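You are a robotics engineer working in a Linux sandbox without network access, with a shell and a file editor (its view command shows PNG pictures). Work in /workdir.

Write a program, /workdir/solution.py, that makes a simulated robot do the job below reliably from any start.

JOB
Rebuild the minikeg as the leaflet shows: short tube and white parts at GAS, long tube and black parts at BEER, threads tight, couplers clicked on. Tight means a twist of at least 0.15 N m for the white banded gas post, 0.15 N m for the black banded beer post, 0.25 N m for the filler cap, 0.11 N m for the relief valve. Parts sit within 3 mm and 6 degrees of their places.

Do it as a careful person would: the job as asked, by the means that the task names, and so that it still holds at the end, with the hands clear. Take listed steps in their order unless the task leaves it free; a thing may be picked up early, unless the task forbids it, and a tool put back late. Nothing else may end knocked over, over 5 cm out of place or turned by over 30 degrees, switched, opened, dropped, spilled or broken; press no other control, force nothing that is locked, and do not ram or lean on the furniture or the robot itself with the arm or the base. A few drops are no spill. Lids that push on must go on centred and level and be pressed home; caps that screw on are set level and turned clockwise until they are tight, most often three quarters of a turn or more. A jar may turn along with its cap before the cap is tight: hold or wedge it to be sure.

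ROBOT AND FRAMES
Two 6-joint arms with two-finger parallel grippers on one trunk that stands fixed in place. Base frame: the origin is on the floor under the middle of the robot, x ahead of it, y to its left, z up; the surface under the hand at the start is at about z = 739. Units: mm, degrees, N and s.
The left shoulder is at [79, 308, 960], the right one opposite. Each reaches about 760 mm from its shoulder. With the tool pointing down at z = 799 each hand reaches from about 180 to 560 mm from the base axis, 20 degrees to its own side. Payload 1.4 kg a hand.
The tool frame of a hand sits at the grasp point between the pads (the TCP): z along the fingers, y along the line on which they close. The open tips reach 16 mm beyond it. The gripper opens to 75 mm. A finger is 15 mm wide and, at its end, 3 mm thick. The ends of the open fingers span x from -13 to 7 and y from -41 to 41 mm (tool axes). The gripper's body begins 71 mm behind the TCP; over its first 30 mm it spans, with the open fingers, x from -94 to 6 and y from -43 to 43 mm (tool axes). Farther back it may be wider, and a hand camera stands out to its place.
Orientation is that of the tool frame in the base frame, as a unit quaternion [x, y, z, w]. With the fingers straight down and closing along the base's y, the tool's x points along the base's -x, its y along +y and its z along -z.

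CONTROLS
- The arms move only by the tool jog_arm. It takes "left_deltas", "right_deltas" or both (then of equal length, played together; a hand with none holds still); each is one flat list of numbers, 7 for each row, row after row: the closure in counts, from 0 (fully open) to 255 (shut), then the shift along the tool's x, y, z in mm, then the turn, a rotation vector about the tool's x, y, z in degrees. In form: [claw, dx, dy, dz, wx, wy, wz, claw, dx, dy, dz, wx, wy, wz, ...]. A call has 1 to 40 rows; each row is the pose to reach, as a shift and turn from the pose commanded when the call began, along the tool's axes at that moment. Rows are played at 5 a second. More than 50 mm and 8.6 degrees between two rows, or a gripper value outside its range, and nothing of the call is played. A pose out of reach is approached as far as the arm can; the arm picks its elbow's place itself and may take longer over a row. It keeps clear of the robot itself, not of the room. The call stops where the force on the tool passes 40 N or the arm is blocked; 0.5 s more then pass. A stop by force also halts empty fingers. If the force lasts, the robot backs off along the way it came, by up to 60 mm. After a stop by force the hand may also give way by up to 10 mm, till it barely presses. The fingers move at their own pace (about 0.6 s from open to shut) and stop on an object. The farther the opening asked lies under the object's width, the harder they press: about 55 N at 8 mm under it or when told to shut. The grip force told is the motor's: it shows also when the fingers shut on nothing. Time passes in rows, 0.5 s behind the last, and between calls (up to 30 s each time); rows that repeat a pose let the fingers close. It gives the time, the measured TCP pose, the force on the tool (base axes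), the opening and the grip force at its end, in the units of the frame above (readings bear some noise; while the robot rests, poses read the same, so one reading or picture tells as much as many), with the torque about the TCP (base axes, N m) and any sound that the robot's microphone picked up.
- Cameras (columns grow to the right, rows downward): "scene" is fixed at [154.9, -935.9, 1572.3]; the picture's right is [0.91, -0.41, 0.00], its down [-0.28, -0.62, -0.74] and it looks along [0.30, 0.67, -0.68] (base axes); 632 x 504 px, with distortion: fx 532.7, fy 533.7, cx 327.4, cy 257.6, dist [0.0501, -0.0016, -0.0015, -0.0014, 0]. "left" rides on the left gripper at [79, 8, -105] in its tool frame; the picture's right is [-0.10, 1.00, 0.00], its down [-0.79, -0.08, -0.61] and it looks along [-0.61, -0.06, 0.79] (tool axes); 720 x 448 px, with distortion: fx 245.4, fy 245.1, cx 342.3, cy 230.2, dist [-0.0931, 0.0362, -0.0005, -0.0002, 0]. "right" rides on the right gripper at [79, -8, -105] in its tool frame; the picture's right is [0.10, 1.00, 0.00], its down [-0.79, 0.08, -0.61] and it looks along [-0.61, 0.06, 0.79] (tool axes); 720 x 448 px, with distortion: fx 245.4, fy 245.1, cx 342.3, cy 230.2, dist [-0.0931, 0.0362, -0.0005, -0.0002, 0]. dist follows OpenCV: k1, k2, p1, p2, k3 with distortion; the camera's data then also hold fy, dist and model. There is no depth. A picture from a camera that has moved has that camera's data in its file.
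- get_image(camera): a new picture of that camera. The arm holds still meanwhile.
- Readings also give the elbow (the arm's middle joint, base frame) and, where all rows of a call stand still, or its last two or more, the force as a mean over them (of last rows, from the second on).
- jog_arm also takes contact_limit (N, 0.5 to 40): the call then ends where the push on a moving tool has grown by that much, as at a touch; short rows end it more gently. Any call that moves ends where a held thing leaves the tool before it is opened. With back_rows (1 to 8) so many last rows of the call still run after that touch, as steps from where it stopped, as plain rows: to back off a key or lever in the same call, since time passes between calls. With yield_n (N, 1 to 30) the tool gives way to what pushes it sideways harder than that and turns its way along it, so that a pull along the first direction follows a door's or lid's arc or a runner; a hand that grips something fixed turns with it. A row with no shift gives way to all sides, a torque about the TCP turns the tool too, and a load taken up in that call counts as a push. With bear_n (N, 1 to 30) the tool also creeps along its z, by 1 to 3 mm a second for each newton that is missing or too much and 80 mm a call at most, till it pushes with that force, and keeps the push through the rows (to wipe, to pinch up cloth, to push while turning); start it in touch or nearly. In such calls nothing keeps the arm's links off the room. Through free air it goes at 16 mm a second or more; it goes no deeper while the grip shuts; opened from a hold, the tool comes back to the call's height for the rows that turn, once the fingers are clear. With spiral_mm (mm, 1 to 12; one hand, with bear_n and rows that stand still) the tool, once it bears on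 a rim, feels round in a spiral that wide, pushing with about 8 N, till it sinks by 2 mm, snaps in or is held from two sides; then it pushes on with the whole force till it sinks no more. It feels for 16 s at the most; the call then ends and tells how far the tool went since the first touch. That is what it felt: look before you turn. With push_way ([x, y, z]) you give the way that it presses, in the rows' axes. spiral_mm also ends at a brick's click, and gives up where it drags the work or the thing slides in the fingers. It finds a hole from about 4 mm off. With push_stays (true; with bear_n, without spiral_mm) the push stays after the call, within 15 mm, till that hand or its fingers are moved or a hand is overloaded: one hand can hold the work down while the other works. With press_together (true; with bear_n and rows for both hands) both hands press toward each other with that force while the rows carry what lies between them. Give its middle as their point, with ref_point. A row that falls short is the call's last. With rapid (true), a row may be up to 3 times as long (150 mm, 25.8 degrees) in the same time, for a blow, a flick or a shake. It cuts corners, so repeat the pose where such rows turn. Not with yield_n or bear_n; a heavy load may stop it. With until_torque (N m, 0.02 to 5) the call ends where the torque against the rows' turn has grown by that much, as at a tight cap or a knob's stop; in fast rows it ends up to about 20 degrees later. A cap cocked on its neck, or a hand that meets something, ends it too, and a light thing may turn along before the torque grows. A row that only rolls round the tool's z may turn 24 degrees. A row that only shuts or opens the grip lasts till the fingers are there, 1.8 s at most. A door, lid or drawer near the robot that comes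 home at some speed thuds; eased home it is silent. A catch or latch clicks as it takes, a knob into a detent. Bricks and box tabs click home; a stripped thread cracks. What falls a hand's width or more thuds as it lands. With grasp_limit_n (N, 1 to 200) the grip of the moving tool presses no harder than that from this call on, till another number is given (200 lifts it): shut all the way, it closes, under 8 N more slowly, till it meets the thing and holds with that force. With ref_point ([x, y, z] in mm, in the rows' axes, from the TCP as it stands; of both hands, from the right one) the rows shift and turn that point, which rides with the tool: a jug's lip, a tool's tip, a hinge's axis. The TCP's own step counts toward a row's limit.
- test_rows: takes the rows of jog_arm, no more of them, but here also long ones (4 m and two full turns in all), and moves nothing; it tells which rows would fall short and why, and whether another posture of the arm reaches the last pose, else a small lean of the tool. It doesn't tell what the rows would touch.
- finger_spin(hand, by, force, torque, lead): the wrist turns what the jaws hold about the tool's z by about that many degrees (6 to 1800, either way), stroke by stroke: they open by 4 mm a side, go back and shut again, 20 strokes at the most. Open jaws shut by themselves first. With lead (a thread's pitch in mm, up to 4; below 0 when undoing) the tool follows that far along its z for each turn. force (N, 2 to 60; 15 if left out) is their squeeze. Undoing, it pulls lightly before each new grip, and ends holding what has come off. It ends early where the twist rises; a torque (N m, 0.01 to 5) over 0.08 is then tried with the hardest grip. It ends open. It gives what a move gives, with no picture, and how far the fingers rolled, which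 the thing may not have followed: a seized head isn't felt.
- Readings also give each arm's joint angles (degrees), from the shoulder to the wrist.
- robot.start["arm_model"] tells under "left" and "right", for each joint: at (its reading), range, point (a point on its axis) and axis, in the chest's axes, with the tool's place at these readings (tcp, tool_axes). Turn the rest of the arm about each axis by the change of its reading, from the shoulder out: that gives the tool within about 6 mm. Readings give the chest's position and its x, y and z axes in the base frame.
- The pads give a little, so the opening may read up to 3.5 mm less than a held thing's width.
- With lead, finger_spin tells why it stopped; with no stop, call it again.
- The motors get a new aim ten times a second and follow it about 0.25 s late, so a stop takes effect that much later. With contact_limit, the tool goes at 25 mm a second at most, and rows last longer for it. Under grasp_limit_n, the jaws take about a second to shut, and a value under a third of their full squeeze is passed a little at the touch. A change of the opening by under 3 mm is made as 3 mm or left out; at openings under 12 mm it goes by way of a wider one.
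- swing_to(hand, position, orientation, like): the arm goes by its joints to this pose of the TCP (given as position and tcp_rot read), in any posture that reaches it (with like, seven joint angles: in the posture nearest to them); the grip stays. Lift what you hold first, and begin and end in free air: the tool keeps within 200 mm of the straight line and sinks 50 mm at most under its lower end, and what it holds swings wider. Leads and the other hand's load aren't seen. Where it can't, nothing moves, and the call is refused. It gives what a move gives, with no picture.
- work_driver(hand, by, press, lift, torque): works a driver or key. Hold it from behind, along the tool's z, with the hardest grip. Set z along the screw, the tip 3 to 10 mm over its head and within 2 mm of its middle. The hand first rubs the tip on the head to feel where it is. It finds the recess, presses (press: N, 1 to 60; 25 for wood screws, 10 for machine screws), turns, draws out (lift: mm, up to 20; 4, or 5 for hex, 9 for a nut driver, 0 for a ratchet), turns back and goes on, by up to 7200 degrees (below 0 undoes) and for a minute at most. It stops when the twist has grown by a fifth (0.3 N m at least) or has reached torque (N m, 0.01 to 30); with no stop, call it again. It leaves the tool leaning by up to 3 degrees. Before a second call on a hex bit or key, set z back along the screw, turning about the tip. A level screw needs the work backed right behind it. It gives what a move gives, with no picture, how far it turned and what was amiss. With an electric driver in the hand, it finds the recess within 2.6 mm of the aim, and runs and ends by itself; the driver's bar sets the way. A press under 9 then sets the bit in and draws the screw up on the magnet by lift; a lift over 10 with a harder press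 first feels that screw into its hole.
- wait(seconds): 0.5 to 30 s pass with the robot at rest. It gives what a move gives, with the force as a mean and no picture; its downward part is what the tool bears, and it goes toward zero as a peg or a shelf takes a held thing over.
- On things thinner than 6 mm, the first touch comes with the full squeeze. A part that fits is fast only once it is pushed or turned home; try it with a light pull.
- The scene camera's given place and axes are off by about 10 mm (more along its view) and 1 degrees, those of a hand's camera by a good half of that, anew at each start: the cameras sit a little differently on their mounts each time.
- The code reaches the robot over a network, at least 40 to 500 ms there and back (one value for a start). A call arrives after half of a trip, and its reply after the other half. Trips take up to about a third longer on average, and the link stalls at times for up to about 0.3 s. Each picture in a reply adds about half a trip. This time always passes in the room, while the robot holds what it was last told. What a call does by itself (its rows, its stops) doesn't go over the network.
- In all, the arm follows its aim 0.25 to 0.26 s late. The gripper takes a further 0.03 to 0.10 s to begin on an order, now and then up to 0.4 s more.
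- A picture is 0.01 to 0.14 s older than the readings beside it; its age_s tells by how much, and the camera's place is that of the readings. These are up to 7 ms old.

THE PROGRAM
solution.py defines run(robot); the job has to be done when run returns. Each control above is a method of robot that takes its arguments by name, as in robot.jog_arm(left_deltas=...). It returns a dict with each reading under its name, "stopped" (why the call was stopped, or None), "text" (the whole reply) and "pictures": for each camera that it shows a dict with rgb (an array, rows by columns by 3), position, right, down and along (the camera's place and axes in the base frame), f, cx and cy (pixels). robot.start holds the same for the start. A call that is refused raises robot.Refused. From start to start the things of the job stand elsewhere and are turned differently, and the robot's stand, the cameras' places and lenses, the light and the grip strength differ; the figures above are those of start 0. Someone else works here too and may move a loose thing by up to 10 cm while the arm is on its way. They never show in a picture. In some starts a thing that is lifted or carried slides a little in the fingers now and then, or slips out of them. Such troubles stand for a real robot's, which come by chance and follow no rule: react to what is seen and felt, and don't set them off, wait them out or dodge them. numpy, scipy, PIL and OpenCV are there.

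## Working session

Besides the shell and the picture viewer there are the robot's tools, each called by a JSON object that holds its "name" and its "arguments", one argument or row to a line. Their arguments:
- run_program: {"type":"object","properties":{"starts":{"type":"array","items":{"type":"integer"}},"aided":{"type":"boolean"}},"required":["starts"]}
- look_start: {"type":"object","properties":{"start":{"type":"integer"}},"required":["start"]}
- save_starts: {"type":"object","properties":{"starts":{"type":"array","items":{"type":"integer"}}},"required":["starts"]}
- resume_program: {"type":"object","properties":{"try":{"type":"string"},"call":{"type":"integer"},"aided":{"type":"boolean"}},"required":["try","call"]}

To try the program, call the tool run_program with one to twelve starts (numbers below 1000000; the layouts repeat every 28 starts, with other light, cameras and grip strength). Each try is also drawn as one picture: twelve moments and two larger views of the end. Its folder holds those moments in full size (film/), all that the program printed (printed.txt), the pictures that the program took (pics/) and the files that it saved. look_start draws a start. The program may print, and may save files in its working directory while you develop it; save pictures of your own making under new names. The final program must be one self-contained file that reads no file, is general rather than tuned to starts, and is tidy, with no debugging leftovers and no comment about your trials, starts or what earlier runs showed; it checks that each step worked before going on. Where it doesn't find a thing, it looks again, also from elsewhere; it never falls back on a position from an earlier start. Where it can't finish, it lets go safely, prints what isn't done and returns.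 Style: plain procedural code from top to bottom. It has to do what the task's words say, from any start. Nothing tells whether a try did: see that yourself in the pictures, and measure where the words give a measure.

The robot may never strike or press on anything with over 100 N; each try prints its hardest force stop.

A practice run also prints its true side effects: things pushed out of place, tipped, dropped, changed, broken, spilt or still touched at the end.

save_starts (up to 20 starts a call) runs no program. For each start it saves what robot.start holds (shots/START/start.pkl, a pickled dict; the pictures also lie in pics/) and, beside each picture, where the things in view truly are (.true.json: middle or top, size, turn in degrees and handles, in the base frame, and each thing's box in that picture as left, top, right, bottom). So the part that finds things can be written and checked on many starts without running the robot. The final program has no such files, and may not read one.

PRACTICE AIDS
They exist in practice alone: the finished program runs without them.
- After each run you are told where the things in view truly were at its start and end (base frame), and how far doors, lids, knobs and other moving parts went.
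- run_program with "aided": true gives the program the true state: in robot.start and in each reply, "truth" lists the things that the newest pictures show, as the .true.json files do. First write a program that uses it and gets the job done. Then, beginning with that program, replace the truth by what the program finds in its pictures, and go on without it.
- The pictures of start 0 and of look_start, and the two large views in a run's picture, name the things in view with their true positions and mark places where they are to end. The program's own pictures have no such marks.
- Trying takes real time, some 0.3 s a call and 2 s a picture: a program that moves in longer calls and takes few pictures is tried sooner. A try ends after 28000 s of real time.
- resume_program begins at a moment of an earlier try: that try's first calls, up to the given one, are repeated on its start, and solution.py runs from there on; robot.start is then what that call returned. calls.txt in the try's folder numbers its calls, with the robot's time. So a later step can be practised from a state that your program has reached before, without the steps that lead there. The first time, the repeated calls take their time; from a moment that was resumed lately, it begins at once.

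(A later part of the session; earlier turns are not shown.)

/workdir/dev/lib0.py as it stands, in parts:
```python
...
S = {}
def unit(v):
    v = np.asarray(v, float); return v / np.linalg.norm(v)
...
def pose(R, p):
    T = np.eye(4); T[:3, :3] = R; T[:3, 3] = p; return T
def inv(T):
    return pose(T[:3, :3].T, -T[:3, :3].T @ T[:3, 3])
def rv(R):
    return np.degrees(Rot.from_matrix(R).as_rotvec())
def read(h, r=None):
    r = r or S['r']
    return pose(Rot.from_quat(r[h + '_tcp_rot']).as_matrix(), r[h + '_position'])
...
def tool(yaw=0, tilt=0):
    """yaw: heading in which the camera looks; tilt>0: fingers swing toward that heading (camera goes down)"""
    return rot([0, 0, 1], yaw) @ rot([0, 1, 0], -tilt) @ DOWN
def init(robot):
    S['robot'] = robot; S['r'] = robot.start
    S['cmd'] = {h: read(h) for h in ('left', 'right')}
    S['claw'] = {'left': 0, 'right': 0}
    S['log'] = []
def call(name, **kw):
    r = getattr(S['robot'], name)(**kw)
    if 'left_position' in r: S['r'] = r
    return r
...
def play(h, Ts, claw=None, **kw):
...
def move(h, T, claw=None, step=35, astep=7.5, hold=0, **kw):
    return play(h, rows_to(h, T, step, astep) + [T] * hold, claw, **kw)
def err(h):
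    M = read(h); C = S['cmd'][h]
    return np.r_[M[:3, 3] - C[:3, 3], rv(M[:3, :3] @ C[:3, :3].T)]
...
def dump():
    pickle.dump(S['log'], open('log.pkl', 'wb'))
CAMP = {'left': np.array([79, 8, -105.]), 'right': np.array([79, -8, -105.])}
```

{"name": "run_program", "arguments": {
  "starts": [7],
  "aided": true
}}

```text
start 7: the program ran to its end; ended at 11 s after 14 calls; force stops 0; side effects: none; picture: runs/004_start7/film.png
truly, at the start (base frame, mm): minikeg middle [315.0, -117.0, 813.0], turned 99.0 degrees; short gas tube middle [558.0, 132.0, 763.0], turned -54.0 degrees; poppet valve middle [180.0, -55.0, 751.0], turned 39.0 degrees; long beer tube middle [478.0, 225.0, 808.0], turned -88.0 degrees; poppet valve middle [235.0, 33.0, 751.0], turned -165.0 degrees; sealing ring middle [247.0, -273.0, 741.0], turned -3.0 degrees; white banded gas post middle [256.0, 189.0, 750.0], turned 112.0 degrees; gas coupler middle [466.0, -261.0, 751.0], turned 141.0 degrees; black banded beer post middle [528.0, -57.0, 750.0], turned -79.0 degrees; beer coupler middle [329.0, -464.0, 751.0], turned 178.0 degrees; filler cap middle [331.0, -359.0, 751.0], turned -99.0 degrees; relief valve middle [463.0, -56.0, 748.0], turned 25.0 degrees; parts block middle [370.0, 129.0, 746.0], turned -90.0 degrees; tube rack middle [479.0, 193.0, 755.0], turned -88.0 degrees; leaflet middle [675.0, -296.0, 870.0], turned -88.0 degrees
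truly, at the end (base frame, mm): minikeg middle [315.0, -117.0, 813.0], turned 99.0 degrees; short gas tube middle [558.0, 132.0, 763.0], turned -54.0 degrees; poppet valve middle [180.0, -55.0, 751.0], turned 39.0 degrees; long beer tube middle [478.0, 225.0, 808.0], turned -88.0 degrees; poppet valve middle [235.0, 33.0, 751.0], turned -165.0 degrees; sealing ring middle [247.0, -273.0, 741.0], turned -3.0 degrees; white banded gas post middle [256.0, 189.0, 750.0], turned 112.0 degrees; gas coupler middle [466.0, -261.0, 751.0], turned 141.0 degrees; black banded beer post middle [528.0, -57.0, 750.0], turned -79.0 degrees; beer coupler middle [329.0, -464.0, 751.0], turned 178.0 degrees; filler cap middle [331.0, -359.0, 751.0], turned -99.0 degrees; relief valve middle [463.0, -56.0, 748.0], turned 25.0 degrees; leaflet middle [675.0, -296.0, 870.0], turned -88.0 degrees; parts block middle [370.0, 129.0, 746.0], turned -90.0 degrees; tube rack middle [479.0, 193.0, 755.0], turned -88.0 degrees
, {'name': 'relief valve', 'centre': [463.0, -56.0, 748.0], 'size': [21.0, 20.0, 30.0], 'yaw': 25.0, 'tilt': 90, 'foot_top_z': [737.0, 758.0]}, {'name': 'parts block', 'centre': [370.0, 129.0, 746.0], 'size': [140.0, 50.0, 18.0], 'yaw': -90.0, 'tilt': 0, 'foot_top_z': [737.0, 755.0]}, {'name': 'tube rack', 'centre': [479.0, 193.0, 755.0], 'size': [120.0, 60.0, 36.0], 'yaw': -88.0, 'tilt': 0, 'foot_top_z': [737.0, 773.0]}, {'name': 'leaflet', 'centre': [675.0, -296.0, 870.0], 'size': [420.0, 193.0, 265.0], 'yaw': -88.0, 'tilt': 0, 'foot_top_z': [737.0, 1003.0]}]
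clock: 1.4
left_position: [266.4, 56.4, 992.7]
left_tcp_rot: [0.002, 1.0, 0.008, -0.002]
left_force: [-1.0, -0.4, 0.2]
left_torque: [-0.04, -0.01, -0.01]
left_gripper_width: 74.9
left_grip_force: 0.1
left_joint angles: [44.5, 18.0, 0.0, 80.8, 82.0, 90.5, 44.3]
left_elbow: [132.9, 229.0, 1210.9]
right_position: [426.1, -301.5, 998.2]
right_tcp_rot: [0.003, 0.986, -0.003, 0.167]
right_force: [-7.8, 0.5, -3.4]
right_torque: [0.02, 0.07, -0.09]
right_gripper_width: 74.9
right_grip_force: 0.1
right_joint angles: [-0.1, 12.6, 0.0, 86.2, 62.1, 90.3, 0.1]
right_elbow: [137.0, -299.9, 1217.9]
right joints allow a turn about the tool's z of: [120.0, -120.0]
chest position: [0.1, -0.0, 960.1]
chest axes: [[1.0, 0.0, 0.0], [0.0, 1.0, 0.0], [0.0, 0.0, 1.0]]
dict_keys(['stopped', 'text', 'clock', 'left_position', 'left_tcp_rot', 'left_force', 'left_torque', 'left_gripper_width', 'left_grip_force', 'left_joint angles', 'left_elbow', 'right_position', 'right_tcp_rot', 'right_force', 'right_torque', 'right_gripper_width', 'right_grip_force', 'right_joint angles', 'right_elbow', "right joints allow a turn about the tool's z of", 'chest position', 'chest axes', 'truth', 'pictures'])
[-3.9  -1.5  -1.8  -0.28  0.77 -0.4 ]
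taken
dict_keys(['stopped', 'text', 'taken', 'truth', 'pictures'])
[-40.5   26.8   17.1   -0.42  -2.38  -0.29] [-8.5, 56.5, 0.0, 20.4, 85.8, 87.9, -7.9] [-6.9, 1.0, -1.6] 3.2
[-39.2   26.6    4.6   -0.07  -0.98  -0.36] [-9.5, 35.9, 0.0, 78.3, 49.9, 87.6, -8.9] [8.4, -1.0, 0.6] 4.6
[-41.    25.5   16.2    0.2   -2.02   0.26] [3.0, 52.2, 0.0, 29.0, 81.9, 90.6, 2.7] [-10.4, -0.7, -3.3] 6.4
[-36.2   26.2    5.1    0.21  -0.87   0.14] [3.3, 35.5, 0.0, 78.9, 49.7, 90.7, 3.1] [5.2, -0.2, 2.1] 7.8
[-45.2   19.2   11.2    0.54  -2.49   0.3 ] [13.9, 58.6, 0.0, 17.7, 86.5, 93.6, 13.0] [-4.3, -1.3, -1.2] 9.5
[-42.7   18.9    0.8    0.08  -1.21   0.24] [15.3, 37.6, 0.0, 76.5, 50.2, 94.0, 14.5] [9.8, 2.2, 0.1] 11.0
```

```bash
cd /workdir; ls -R runs/004_start7 | head -60; head -c 600 runs/004_start7/printed.txt; echo; cut -c1-400 runs/004_start7/calls.txt | head -8
```

```text
runs/004_start7:
calls.txt
film
film.png
log.pkl
pics
printed.txt
solution.py

runs/004_start7/film:
00_0s.png
01_0s.png
02_0s.png
03_6s.png
04_6s.png
05_6s.png
06_6s.png
07_6s.png
08_6s.png
09_11s.png
10_11s.png
11_11s.png

runs/004_start7/pics:
000_left.json
000_left.png
000_right.json
000_right.png
000_scene.json
000_scene.png
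002_right.json
002_right.png
004_right.json
004_right.png
006_right.json
006_right.png
009_right.json
009_right.png
011_right.json
011_right.png
013_right.json
013_right.png
015_right.json
015_right.png
/workdir/runs/004_start7 ['.link', 'solution.py', 'printed.txt', 'pics'] True 2
dict_keys(['stopped', 'text', 'clock', 'left_position', 'left_tcp_rot', 'left_force', 'left_torque', 'left_gripper_width', 'left_grip_force', 'left_joint angles', 'left_elbow', 'right_position', 'right_tcp_rot', 'right_force', 'right_torque', 'right_gripper_width', 'right_grip_force', 'right_joint angles', 'right_elbow', 'chest position', 'chest axes', 'truth', 'pictures', 'arm_model'])
[{'name': 'minikeg', 'centre': [315.0, -117.0, 813.0], 'size': [174.0, 171.0, 152.0], 'yaw': 99.0, 'tilt': 0, 'foot_top_z': [737.0
1 1.4 s jog_arm
2 1.5 s get_image
3 3.2 s jog_arm
4 3.3 s get_image
5 4.6 s jog_arm
6 4.9 s get_image
7 6.4 s jog_arm
8 6.5 s get_image
```

```bash
cd /workdir; cat > dev/mont.py <<'E'
import sys, cv2, numpy as np
def mont(files, out, cols=2, scale=1, rot180=False, crop=None):
    ims=[]
    for f in files:
        im=cv2.imread(f) if isinstance(f,str) else f
        if crop: im=im[crop[1]:crop[3],crop[0]:crop[2]]
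        if rot180: im=im[::-1,::-1]
        im=cv2.resize(im,None,fx=scale,fy=scale,interpolation=cv2.INTER_CUBIC if scale>=1 else cv2.INTER_AREA)
        if isinstance(f,str): cv2.putText(im,f.split('/')[-1][:-4],(3,14),0,0.45,(0,255,255),1)
        ims.append(im)
    H=max(i.shape[0] for i in ims);W=max(i.shape[1] for i in ims)
    ims=[cv2.copyMakeBorder(i,0,H-i.shape[0],0,W-i.shape[1],0) for i in ims]
    while len(ims)%cols: ims.append(np.zeros_like(ims[0]))
    cv2.imwrite(out,np.vstack([np.hstack(ims[i:i+cols]) for i in range(0,len(ims),cols)]))
if __name__=='__main__':
    import argparse
    a=argparse.ArgumentParser(); a.add_argument('files',nargs='+'); a.add_argument('-c',type=int,default=2); a.add_argument('-s',type=float,default=1); a.add_argument('-r',action='store_true'); a.add_argument('-k',type=int,nargs=4); a.add_argument('-o',default='/workdir/tmp/a.png')
    a=a.parse_args(); mont(a.files,a.o,a.c,a.s,a.r,a.k)
E
python3 dev/mont.py runs/004_start7/pics/0{04,06,09,11,13,15}_right.png -r
```

```text
(no output)
```

View /workdir/tmp/a.png

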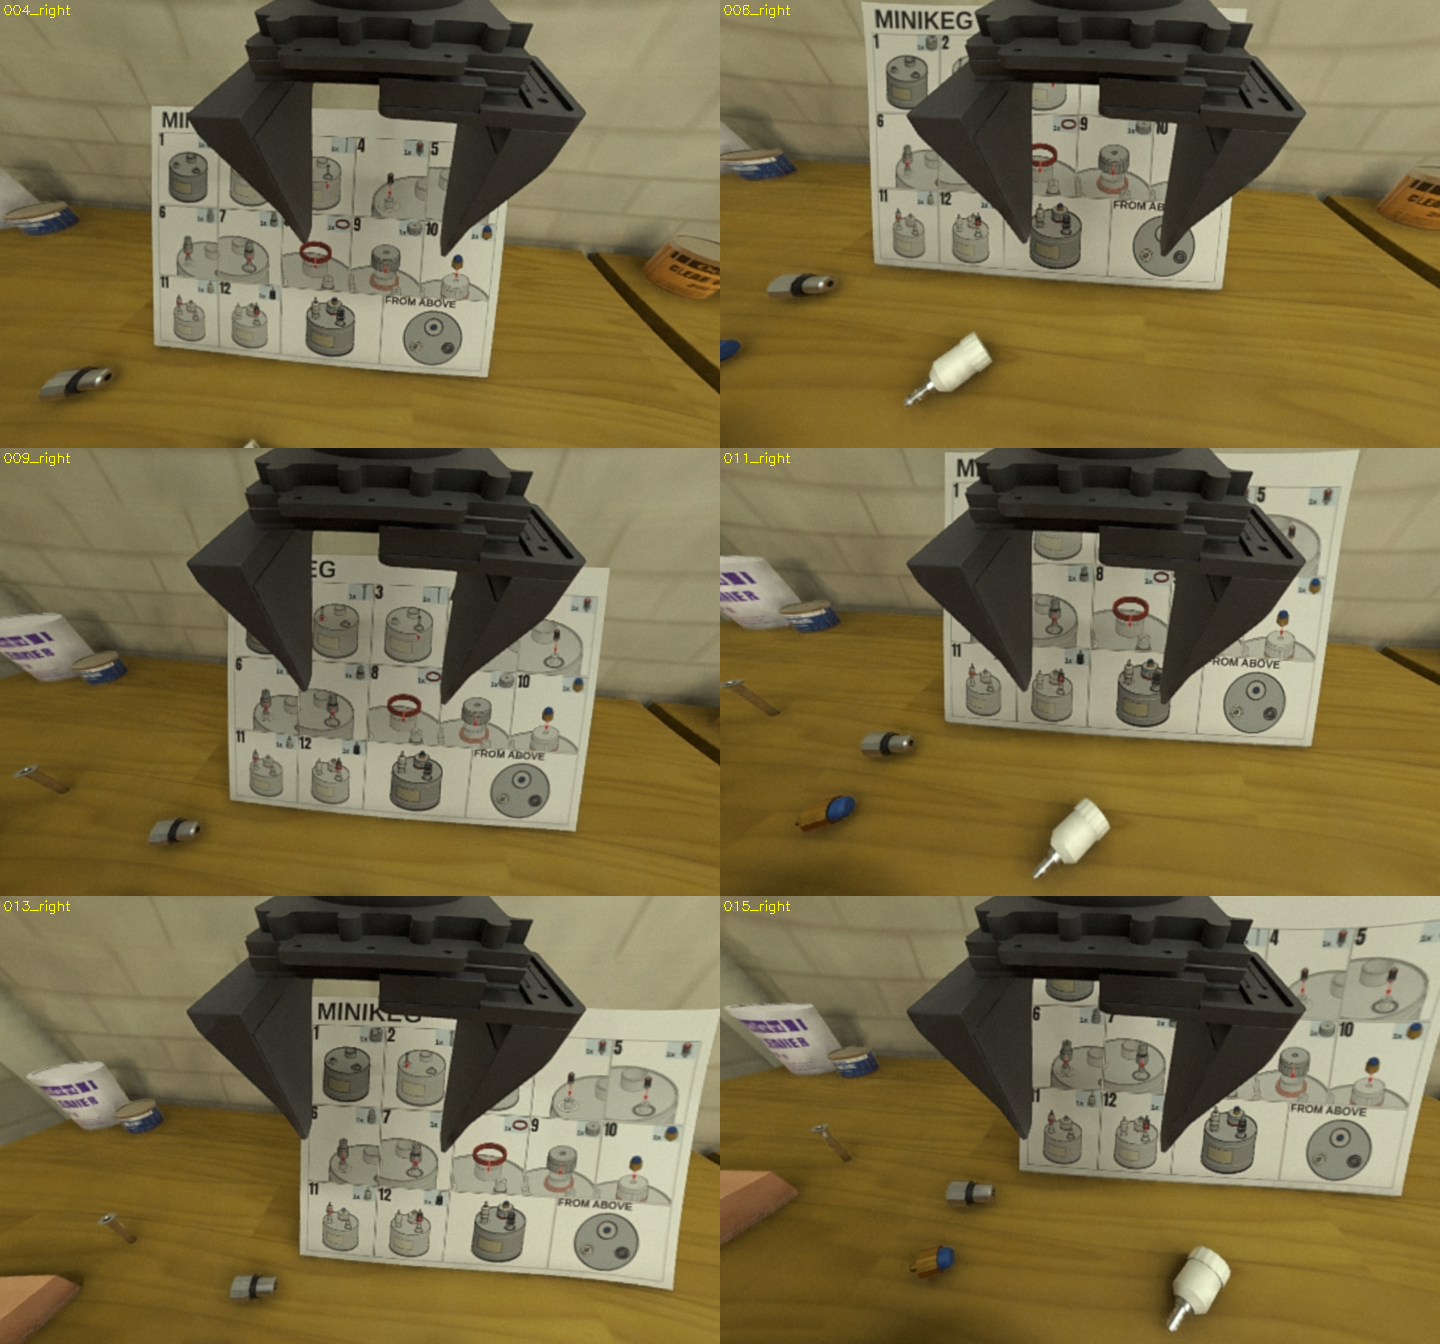

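```bash
cd /workdir; cat >> dev/lib0.py <<'E'
SIDE = {'left': -1, 'right': 1}
BASE = {'left': np.array([60, 300, 960.]), 'right': np.array([60, -300, 960.])}
L0, L1, L2, BEND, L3, WX, WZ = 20., 264., 252.24, 13.76, 74., 44., 166.4
QLO = np.array([-140, -88, 2, -88, -88, -118.]); QHI = np.array([140, 118, 175, 88, 88, 118.])
X, Y, Z = np.eye(3)
def joints(h, r=None):
    q = (r or S['r'])[h + '_joint angles']; s = SIDE[h]
    return np.array([s * q[0], q[1], q[3], q[4], s * (q[5] - 90), s * q[6]])
def rx(a):
    c, s = np.cos(np.radians(a)), np.sin(np.radians(a)); return np.array([[1, 0, 0], [0, c, -s], [0, s, c]])
def ry(a):
    c, s = np.cos(np.radians(a)), np.sin(np.radians(a)); return np.array([[c, 0, s], [0, 1, 0], [-s, 0, c]])
def rz(a):
    c, s = np.cos(np.radians(a)), np.sin(np.radians(a)); return np.array([[c, -s, 0], [s, c, 0], [0, 0, 1]])
def chain(h, q):
    R1 = rz(q[0]); p1 = BASE[h] + R1[:, 0] * L0
    p2 = p1 + (R1 @ ry(q[1]))[:, 2] * L1
    p3 = p2 + (R1 @ ry(q[1] + q[2] - BEND))[:, 2] * L2
    R4 = R1 @ ry(q[1] + q[2] + q[3]); p4 = p3 + R4[:, 2] * L3
    R = R4 @ rx(q[4]) @ rz(q[5])
    return pose(R, p4 + R @ [WX, 0, WZ]), np.array([BASE[h], p1, p2, p3, p4, p4]), np.array([Z, R1[:, 1], R1[:, 1], R1[:, 1], R4[:, 0], R[:, 2]])
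def fk(h, q):
    return chain(h, q)[0]
def ik(h, T, margin=3):
    R = T[:3, :3]; w = T[:3, 3] - R @ [WX, 0, WZ] - BASE[h]
    q1 = np.degrees(np.arctan2(w[1], w[0])); A = rz(-q1) @ R; z = A[:, 2]
    pitch = np.degrees(np.arctan2(z[0], z[2])) % 360
    q5 = np.degrees(np.arcsin(np.clip(-z[1], -1, 1)))
    B = (ry(pitch) @ rx(q5)).T @ A; q6 = np.degrees(np.arctan2(B[1, 0], B[0, 0]))
    a = np.hypot(w[0], w[1]) - L0 - L3 * np.sin(np.radians(pitch)); b = w[2] - L3 * np.cos(np.radians(pitch))
    c = (a * a + b * b - L1 * L1 - L2 * L2) / (2 * L1 * L2)
    if abs(c) > 1: return None
    e = np.arccos(c); q2 = np.degrees(np.arctan2(a, b) - np.arctan2(L2 * np.sin(e), L1 + L2 * np.cos(e)))
    q3 = np.degrees(e) + BEND
    q = np.array([q1, q2, q3, pitch - q2 - q3, q5, q6])
    return q if np.all(q > QLO + margin) and np.all(q < QHI - margin) else None
def jmove(h, T, claw=None, hold=0, **kw):
    q0 = ik(h, S['cmd'][h], -5); q1 = ik(h, T, 0)
    if q1 is None: print('unreachable', T[:3, 3]); return None
    n = 1
    while True:
        Ts = [fk(h, q0 + (q1 - q0) * i / n) for i in range(n + 1)]
        D = [inv(a) @ b for a, b in zip(Ts, Ts[1:])]
        if max(max(np.linalg.norm(d[:3, 3]) / 40, np.linalg.norm(rv(d[:3, :3])) / 8) for d in D) < 1: break
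        n += 1
    return play(h, Ts[1:] + [T] * hold, claw, **kw)
def truth(name, r=None):
    return [t for t in (r or S['robot'].start)['truth'] if t['name'] == name]
def snap(cam, tag=''):
    r = call('get_image', camera=cam)
    S['log'].append(dict(tag=tag, cam=cam, pic=r['pictures'][cam], truth=r.get('truth'), r={k: v for k, v in S['r'].items() if k not in ('pictures', 'text', 'truth')}, cmd={k: v.copy() for k, v in S['cmd'].items()}))
    return r
E
cat > dev/e2.py <<'E'
def run(robot):
    init(robot)
    for h in ('left','right'):
        print(h, fk(h,joints(h))[:3,3]-read(h)[:3,3], ik(h,read(h))-joints(h))
    zt=737
    def side(h,p,yaw,tilt=42,ahead=55,up=50):
        R=tool(yaw,tilt); d=rz(yaw)[:,0]
        T=pose(R,np.r_[p[:2],zt+up]+d*ahead)
        U=T.copy(); U[2,3]=980
        print(p, ik(h,T), ik(h,U))
        if ik(h,T) is None or ik(h,U) is None: return
        jmove(h,U); r=move(h,T); print(err(h)); snap(h); move(h,U)
    side('right',np.array([528,-57]),10)
    side('right',np.array([466,-261]),-10,ahead=30,up=60)
    side('right',np.array([329,-464]),-60,ahead=30,up=60,tilt=35)
    jmove('right',pose(tool(0,0),[300,-400,1000]))
    side('left',np.array([558,132]),-35,ahead=50,up=70)
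    side('left',np.array([235,33]),-90,ahead=50,up=50,tilt=40)
    jmove('left',pose(tool(0,0),[300,300,1000]))
    h='right'
    for yaw,tilt,p in ((30,0,[330,-110,930]),(35,20,[370,-80,920]),(60,35,[360,-40,920]),(80,40,[330,-50,915])):
        jmove(h,pose(tool(yaw,tilt),p)); print(err(h)); snap(h)
    dump()
E
cat dev/lib0.py dev/e2.py > solution.py
```

```text
(no output)
```

{"name": "run_program", "arguments": {
  "starts": [7],
  "aided": true
}}

```text
start 7: the program ran to its end; ended at 44 s after 30 calls; force stops 0; side effects: none; picture: runs/005_start7/film.png
truly, at the start (base frame, mm): minikeg middle [315.0, -117.0, 813.0], turned 99.0 degrees; short gas tube middle [558.0, 132.0, 763.0], turned -54.0 degrees; poppet valve middle [180.0, -55.0, 751.0], turned 39.0 degrees; long beer tube middle [478.0, 225.0, 808.0], turned -88.0 degrees; poppet valve middle [235.0, 33.0, 751.0], turned -165.0 degrees; sealing ring middle [247.0, -273.0, 741.0], turned -3.0 degrees; white banded gas post middle [256.0, 189.0, 750.0], turned 112.0 degrees; gas coupler middle [466.0, -261.0, 751.0], turned 141.0 degrees; black banded beer post middle [528.0, -57.0, 750.0], turned -79.0 degrees; beer coupler middle [329.0, -464.0, 751.0], turned 178.0 degrees; filler cap middle [331.0, -359.0, 751.0], turned -99.0 degrees; relief valve middle [463.0, -56.0, 748.0], turned 25.0 degrees; parts block middle [370.0, 129.0, 746.0], turned -90.0 degrees; tube rack middle [479.0, 193.0, 755.0], turned -88.0 degrees; leaflet middle [675.0, -296.0, 870.0], turned -88.0 degrees
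truly, at the end (base frame, mm): minikeg middle [315.0, -117.0, 813.0], turned 99.0 degrees; short gas tube middle [558.0, 132.0, 763.0], turned -54.0 degrees; poppet valve middle [180.0, -55.0, 751.0], turned 39.0 degrees; long beer tube middle [478.0, 225.0, 808.0], turned -88.0 degrees; poppet valve middle [235.0, 33.0, 751.0], turned -165.0 degrees; sealing ring middle [247.0, -273.0, 741.0], turned -3.0 degrees; white banded gas post middle [256.0, 189.0, 750.0], turned 112.0 degrees; gas coupler middle [466.0, -261.0, 751.0], turned 141.0 degrees; black banded beer post middle [528.0, -57.0, 750.0], turned -79.0 degrees; beer coupler middle [329.0, -464.0, 751.0], turned 178.0 degrees; filler cap middle [331.0, -359.0, 751.0], turned -99.0 degrees; relief valve middle [463.0, -56.0, 748.0], turned 25.0 degrees; parts block middle [370.0, 129.0, 746.0], turned -90.0 degrees; tube rack middle [479.0, 193.0, 755.0], turned -88.0 degrees; leaflet middle [675.0, -296.0, 870.0], turned -88.0 degrees
left [ 0.01  0.01 -0.01] [ 0.02  0.1  -0.11  0.1   0.08  0.17]
right [0.26 0.52 0.27] [-0.04  0.02  0.06  0.04  0.07 -0.07]
[528 -57] [28.24 54.14 77.6   7.73 12.09 13.76] [28.24 45.54 48.07 45.85 12.09 13.76]
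[ 3.94  2.75 11.4   0.82 -0.76 -0.13]
[ 466 -261] [  7.55  27.94 123.65 -12.24  11.64  13.22] [  7.55   9.31 101.57  28.47  11.64  13.22]
[ 1.46  1.61  7.8   0.04 -0.62 -0.17]
[ 329 -464] [-28.58  15.14 138.46  -4.46  17.4   26.58] [-28.58  -4.33 112.23  41.25  17.4   26.58]
[ 3.1  -1.02  3.6  -0.23 -0.28  0.4 ]
[558 132] [-17.71  50.51  79.53   9.28  11.47  13.02] [-17.71  43.08  52.39  43.85  11.47  13.02]
[ 2.44 -1.12 13.8   0.03 -0.65  0.31]
[235  33] [-54.32  20.   137.81 -12.08  22.02  28.81] [-54.32  -2.7  112.56  35.86  22.02  28.81]
[ 3.7  -1.2  11.2  -0.71 -0.86  0.48]
[-3.7  -1.4   3.7   0.13  0.39  0.13]
[-0.2   2.2  -2.   -0.03  0.71 -0.6 ]
[ 3.2  -0.9  -1.5  -0.65  0.51 -0.77]
[-0.7   1.2  -0.7  -0.59  0.53 -0.8 ]
```

```bash
cd /workdir; python3 dev/mont.py $(ls runs/005_start7/pics/*.png | grep -v 000_ | head -8) -r
```

```text
(no output)
```

View /workdir/tmp/a.png

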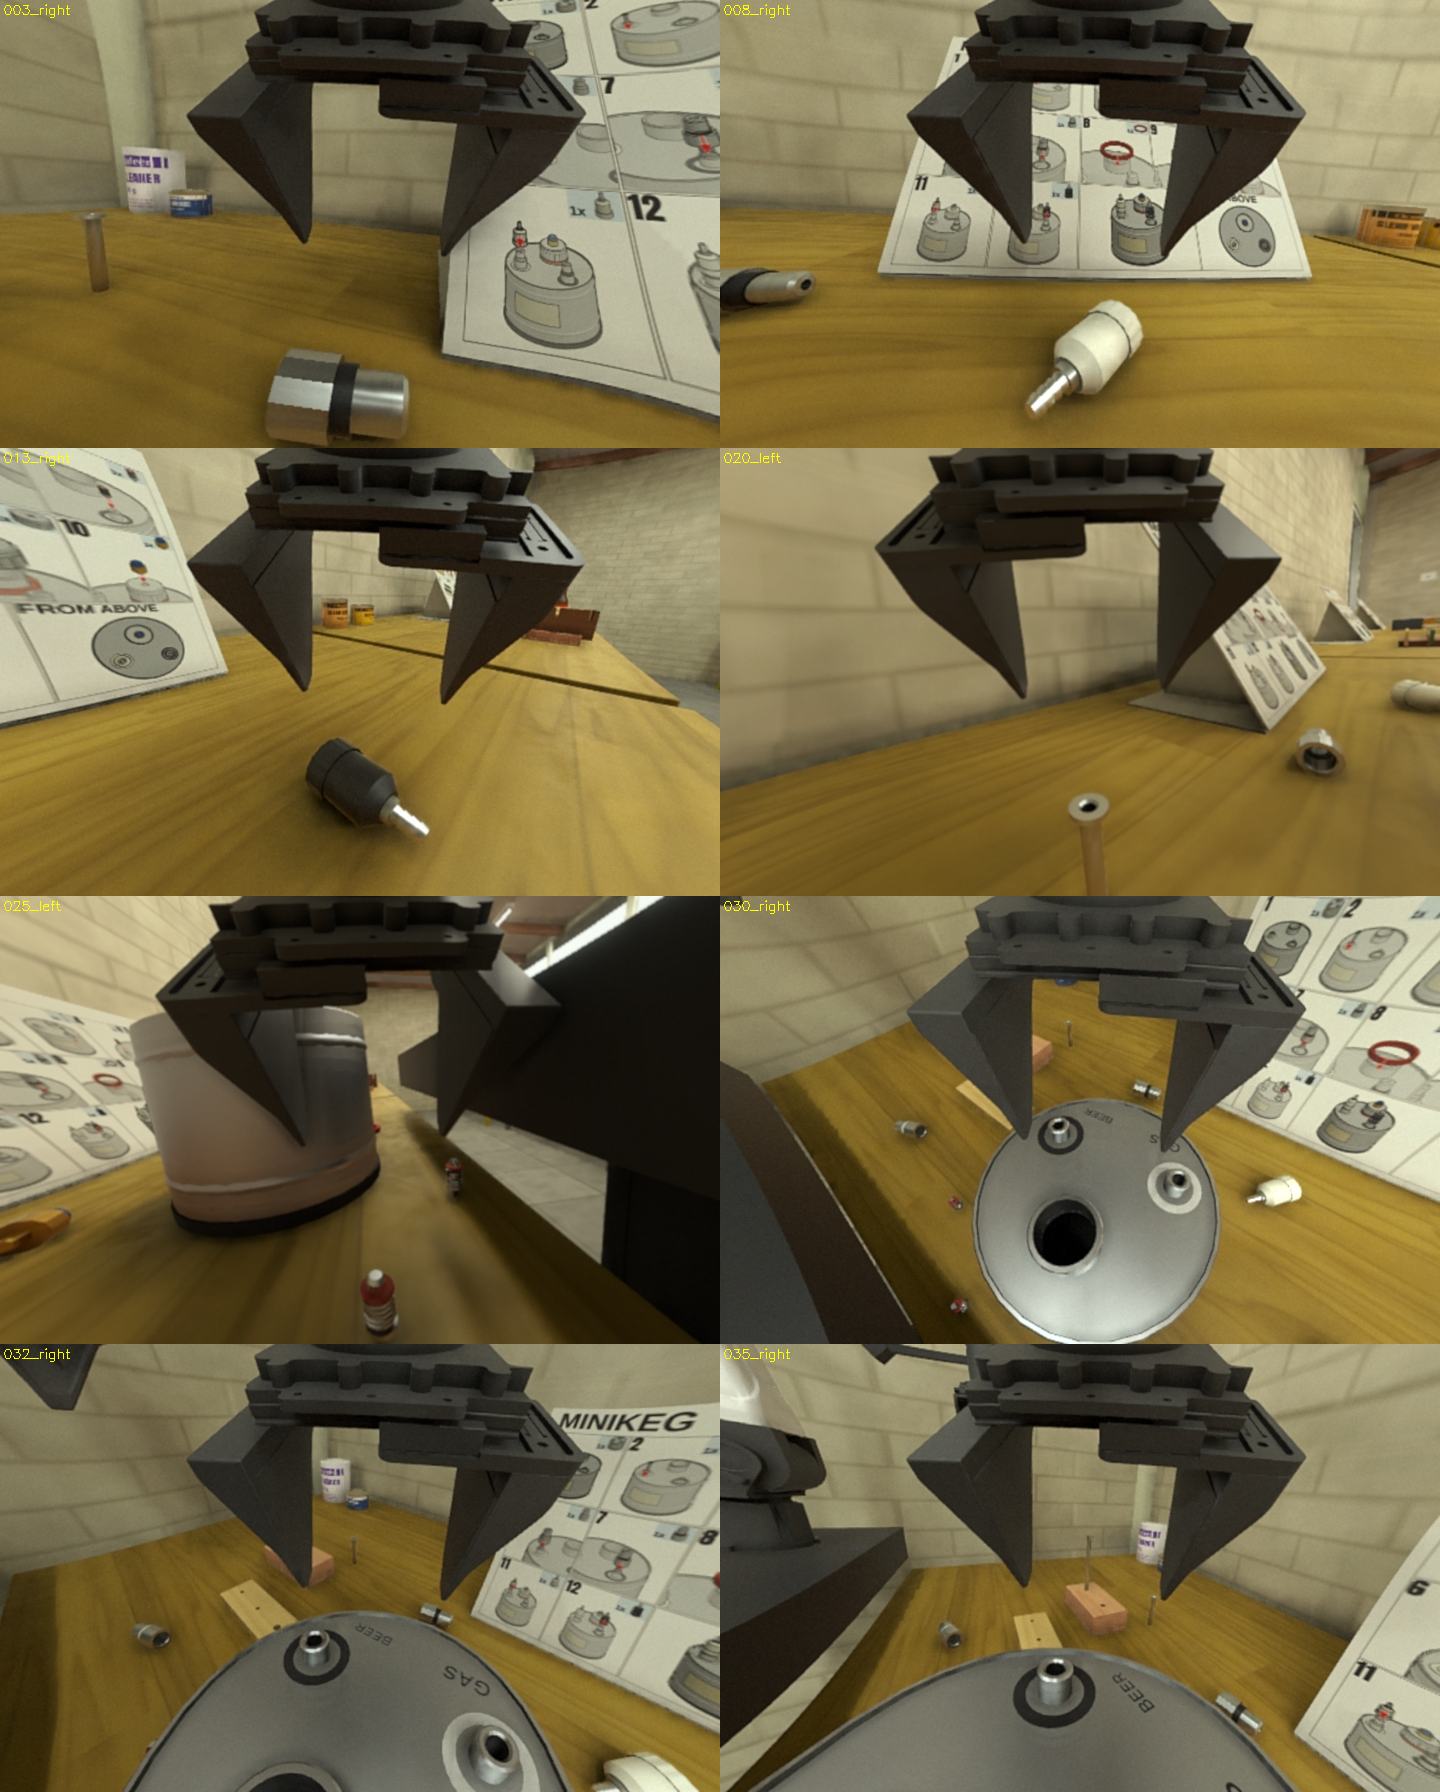

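```bash
cd /workdir; python3 dev/mont.py $(for i in 1 2 3 4 5 6 8 9 10 11 12 13 18 19 22 23; do echo shots/$i/pics/000_scene.png; done) -c 4 -s 0.8 -k 130 100 560 460; python3 -c "import torch" ; pip list 2>/dev/null | head -30; which gcc g++ cc
```

```text
Traceback (most recent call last):
  File "<string>", line 1, in <module>
    import torch
ModuleNotFoundError: No module named 'torch'
which: no gcc in (/usr/local/sbin:/usr/local/bin:/usr/sbin:/usr/bin:/sbin:/bin)
which: no g++ in (/usr/local/sbin:/usr/local/bin:/usr/sbin:/usr/bin:/sbin:/bin)
which: no cc in (/usr/local/sbin:/usr/local/bin:/usr/sbin:/usr/bin:/sbin:/bin)
```

View /workdir/tmp/a.png

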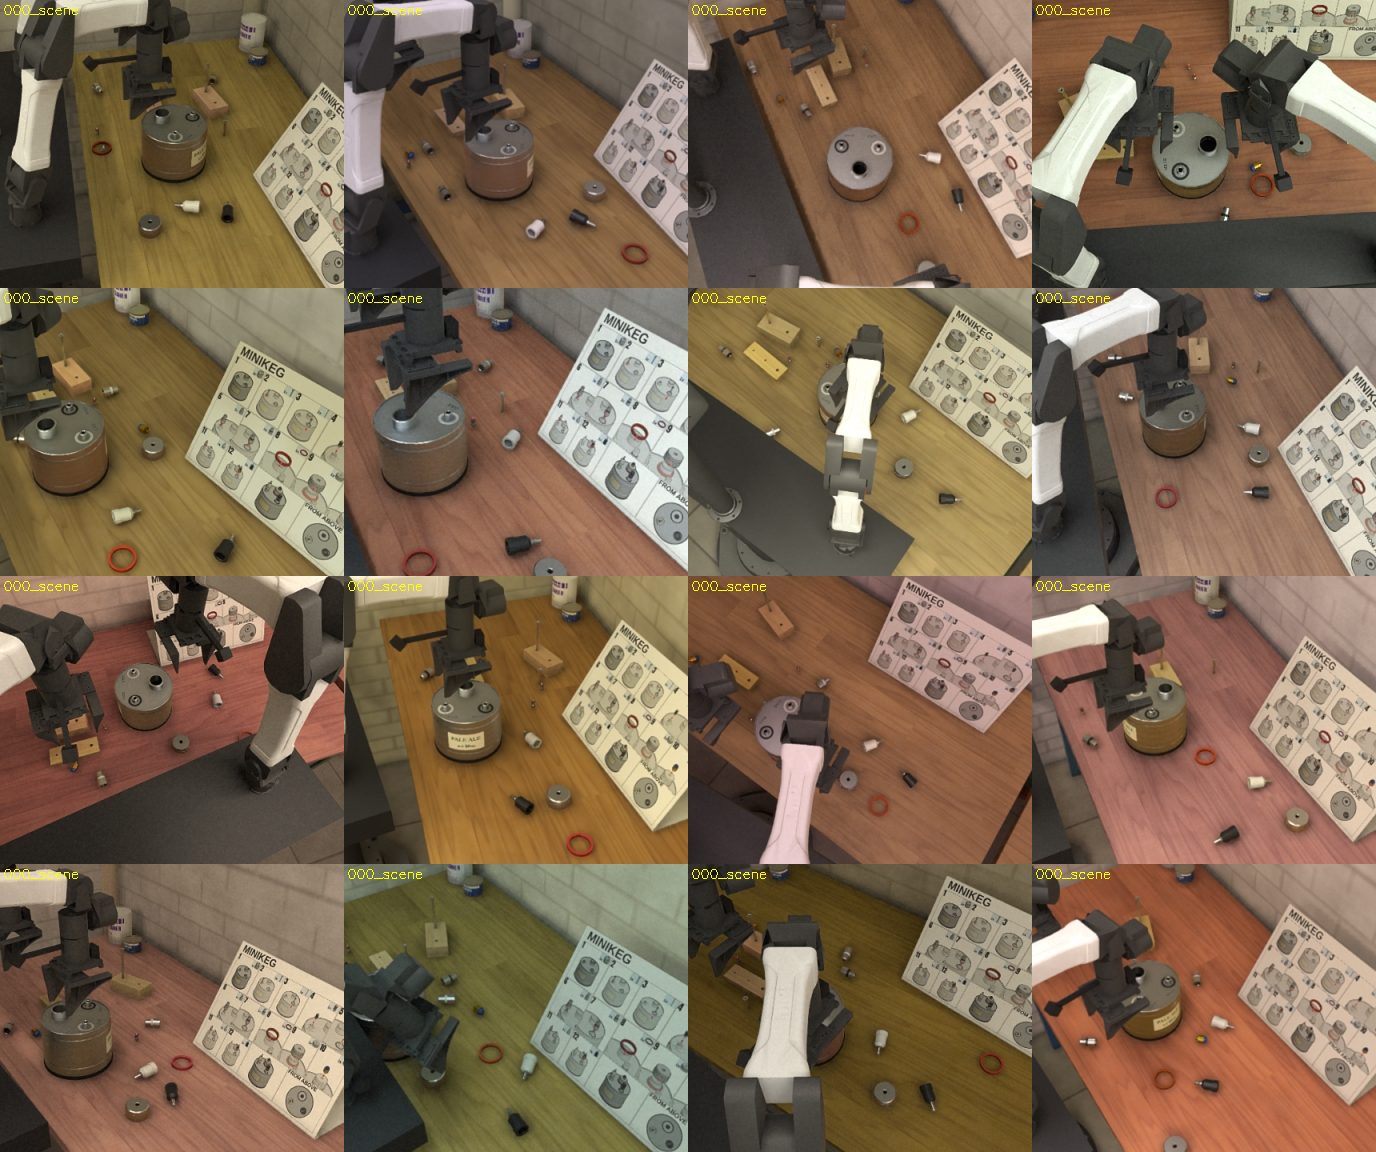

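```bash
cd /workdir; cat > dev/e3.py <<'E'
def run(robot):
    init(robot)
    k=np.array(truth('minikeg')[0]['centre'])+[0,0,60]
    rng=np.random.default_rng(1)
    park={'left':pose(tool(40,0),[270,480,1000]),'right':pose(tool(-40,0),[270,-480,1000])}
    for h in park: jmove(h,park[h])
    for h in ('left','right'):
        P=[]
        while len(P)<26:
            d=k-BASE[h]; y0=np.degrees(np.arctan2(d[1],d[0]))
            R=tool(y0+rng.uniform(-110,110),rng.uniform(-30,40))@rx(rng.uniform(-25,25))
            p=k+[rng.uniform(-150,120),rng.uniform(-220,220),rng.uniform(60,130)]
            T=pose(R,p); c=p+R@CAMP[h]; al=R@[-.61,0,.79]; v=R.T@unit(k-c)
            ang=np.degrees(np.arctan2(-v[0],v[2]))
            if ik(h,T,8) is None or not (8<ang<30) or abs(v[1])>0.6: continue
            b=p+R@[-94,0,-71]
            if min(b[2],c[2])<k[2]+75 or max(b[0],c[0],p[0])>k[0]+170: continue
            P.append(T)
        P.sort(key=lambda T: ik(h,T)[5])
        P=P[::2]+P[1::2][::-1]
        for T in P:
            r=jmove(h,T,hold=1); snap(h)
        jmove(h,park[h])
    dump()
E
cat dev/lib0.py dev/e3.py > solution.py
```

```text
(no output)
```

{"name": "run_program", "arguments": {
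  "starts": [1,6,9],
  "aided": true
}}

```text
start 1: the program ran to its end; ended at 132 s after 108 calls; force stops 0; side effects: none; picture: runs/006_start1/film.png
truly, at the start (base frame, mm): minikeg middle [434.0, -54.0, 815.0], turned 49.0 degrees; short gas tube middle [603.0, 30.0, 765.0], turned 66.0 degrees; poppet valve middle [254.0, 35.0, 745.0], turned -14.0 degrees; long beer tube middle [595.0, 210.0, 810.0], turned -79.0 degrees; poppet valve middle [244.0, 102.0, 753.0], turned 23.0 degrees; sealing ring middle [250.0, 37.0, 743.0], turned 91.0 degrees; white banded gas post middle [272.0, 325.0, 752.0], turned -67.0 degrees; gas coupler middle [428.0, -236.0, 753.0], turned 158.0 degrees; black banded beer post middle [651.0, 319.0, 752.0], turned 64.0 degrees; beer coupler middle [522.0, -268.0, 753.0], turned 70.0 degrees; filler cap middle [328.0, -283.0, 753.0], turned -20.0 degrees; relief valve middle [475.0, 288.0, 750.0], turned 106.0 degrees; parts block middle [427.0, 195.0, 748.0], turned -90.0 degrees; tube rack middle [601.0, 179.0, 757.0], turned -79.0 degrees
truly, at the end (base frame, mm): minikeg middle [434.0, -54.0, 815.0], turned 49.0 degrees; short gas tube middle [603.0, 30.0, 765.0], turned 66.0 degrees; poppet valve middle [254.0, 35.0, 745.0], turned -14.0 degrees; long beer tube middle [595.0, 210.0, 810.0], turned -79.0 degrees; poppet valve middle [244.0, 102.0, 753.0], turned 23.0 degrees; sealing ring middle [250.0, 37.0, 743.0], turned 91.0 degrees; white banded gas post middle [272.0, 325.0, 752.0], turned -67.0 degrees; gas coupler middle [428.0, -236.0, 753.0], turned 158.0 degrees; black banded beer post middle [651.0, 319.0, 752.0], turned 64.0 degrees; beer coupler middle [522.0, -268.0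, 753.0], turned 70.0 degrees; filler cap middle [328.0, -283.0, 753.0], turned -20.0 degrees; relief valve middle [475.0, 288.0, 750.0], turned 106.0 degrees; parts block middle [427.0, 195.0, 748.0], turned -90.0 degrees

start 6: the program ran to its end; ended at 158 s after 108 calls; force stops 0; side effects: none; picture: runs/006_start6/film.png
truly, at the start (base frame, mm): minikeg middle [344.0, -79.0, 812.0], turned 111.0 degrees; short gas tube middle [570.0, 8.0, 762.0], turned 16.0 degrees; poppet valve middle [486.0, -11.0, 749.0], turned -137.0 degrees; long beer tube middle [478.0, 216.0, 807.0], turned -89.0 degrees; poppet valve middle [270.0, 286.0, 749.0], turned 18.0 degrees; sealing ring middle [247.0, -296.0, 740.0], turned 80.0 degrees; white banded gas post middle [626.0, 195.0, 748.0], turned 25.0 degrees; gas coupler middle [541.0, -96.0, 749.0], turned 36.0 degrees; black banded beer post middle [401.0, 335.0, 748.0], turned -53.0 degrees; beer coupler middle [414.0, -350.0, 749.0], turned -12.0 degrees; filler cap middle [416.0, -424.0, 750.0], turned -83.0 degrees; relief valve middle [200.0, 252.0, 746.0], turned -6.0 degrees; parts block middle [368.0, 180.0, 745.0], turned -91.0 degrees; tube rack middle [479.0, 184.0, 754.0], turned -89.0 degrees
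truly, at the end (base frame, mm): minikeg middle [344.0, -79.0, 812.0], turned 111.0 degrees; short gas tube middle [570.0, 8.0, 762.0], turned 16.0 degrees; poppet valve middle [486.0, -11.0, 749.0], turned -137.0 degrees; long beer tube middle [478.0, 216.0, 807.0], turned -89.0 degrees; poppet valve middle [270.0, 286.0, 749.0], turned 18.0 degrees; sealing ring middle [247.0, -296.0, 740.0], turned 80.0 degrees; gas coupler middle [541.0, -96.0, 749.0], turned 36.0 degrees; black banded beer post middle [401.0, 335.0, 748.0], turned -53.0 degrees; beer coupler middle [414.0, -350.0, 749.0], turned -12.0 degrees; filler cap middle [416.0, -424.0, 750.0], turned -83.0 degrees; relief valve middle [200.0, 252.0, 746.0], turned -6.0 degrees; parts block middle [368.0, 180.0, 745.0], turned -91.0 degrees; tube rack middle [479.0, 184.0, 754.0], turned -89.0 degrees

start 9: the program ran to its end; ended at 158 s after 108 calls; force stops 0; side effects: none; picture: runs/006_start9/film.png
truly, at the start (base frame, mm): minikeg middle [388.0, -60.0, 811.0], turned 84.0 degrees; short gas tube middle [687.0, 81.0, 761.0], turned -46.0 degrees; poppet valve middle [462.0, 276.0, 749.0], turned -155.0 degrees; long beer tube middle [539.0, 216.0, 806.0], turned -103.0 degrees; poppet valve middle [621.0, 119.0, 749.0], turned 127.0 degrees; sealing ring middle [320.0, -245.0, 739.0], turned 64.0 degrees; white banded gas post middle [287.0, 87.0, 748.0], turned -31.0 degrees; gas coupler middle [584.0, -111.0, 749.0], turned 148.0 degrees; black banded beer post middle [282.0, 251.0, 748.0], turned -20.0 degrees; beer coupler middle [534.0, -298.0, 749.0], turned 160.0 degrees; filler cap middle [578.0, -203.0, 749.0], turned 59.0 degrees; relief valve middle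 [598.0, 66.0, 745.0], turned 46.0 degrees; parts block middle [434.0, 184.0, 744.0], turned -88.0 degrees; tube rack middle [531.0, 185.0, 753.0], turned -103.0 degrees
truly, at the end (base frame, mm): minikeg middle [388.0, -60.0, 811.0], turned 84.0 degrees; short gas tube middle [687.0, 81.0, 761.0], turned -46.0 degrees; poppet valve middle [462.0, 276.0, 749.0], turned -155.0 degrees; long beer tube middle [539.0, 216.0, 806.0], turned -103.0 degrees; poppet valve middle [621.0, 119.0, 749.0], turned 127.0 degrees; sealing ring middle [320.0, -245.0, 739.0], turned 64.0 degrees; white banded gas post middle [287.0, 87.0, 748.0], turned -31.0 degrees; gas coupler middle [584.0, -111.0, 749.0], turned 148.0 degrees; black banded beer post middle [282.0, 251.0, 748.0], turned -20.0 degrees; beer coupler middle [534.0, -298.0, 749.0], turned 160.0 degrees; filler cap middle [578.0, -203.0, 749.0], turned 59.0 degrees; relief valve middle [598.0, 66.0, 745.0], turned 46.0 degrees; parts block middle [434.0, 184.0, 744.0], turned -88.0 degrees
```

```bash
cd /workdir; ls runs
```

```text
003_start7
004_start7
005_start7
006_start1
006_start6
006_start9
```

```bash
cd /workdir; python3 - <<'E'
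import cv2,numpy as np
a=cv2.imread('runs/005_start7/pics/030_right.png')[::-1,::-1][190:448,240:510]
b=cv2.imread('runs/005_start7/pics/035_right.png')[::-1,::-1][290:400,275:395]
c=cv2.imread('runs/005_start7/pics/032_right.png')[::-1,::-1][338:448,430:550]
a=cv2.resize(a,(840,800),interpolation=cv2.INTER_CUBIC)
b=cv2.resize(b,(436,400),interpolation=cv2.INTER_CUBIC);c=cv2.resize(c,(436,400),interpolation=cv2.INTER_CUBIC)
cv2.imwrite('tmp/a.png',np.hstack([a,np.vstack([b,c])]))
E
```

```text
(no output)
```

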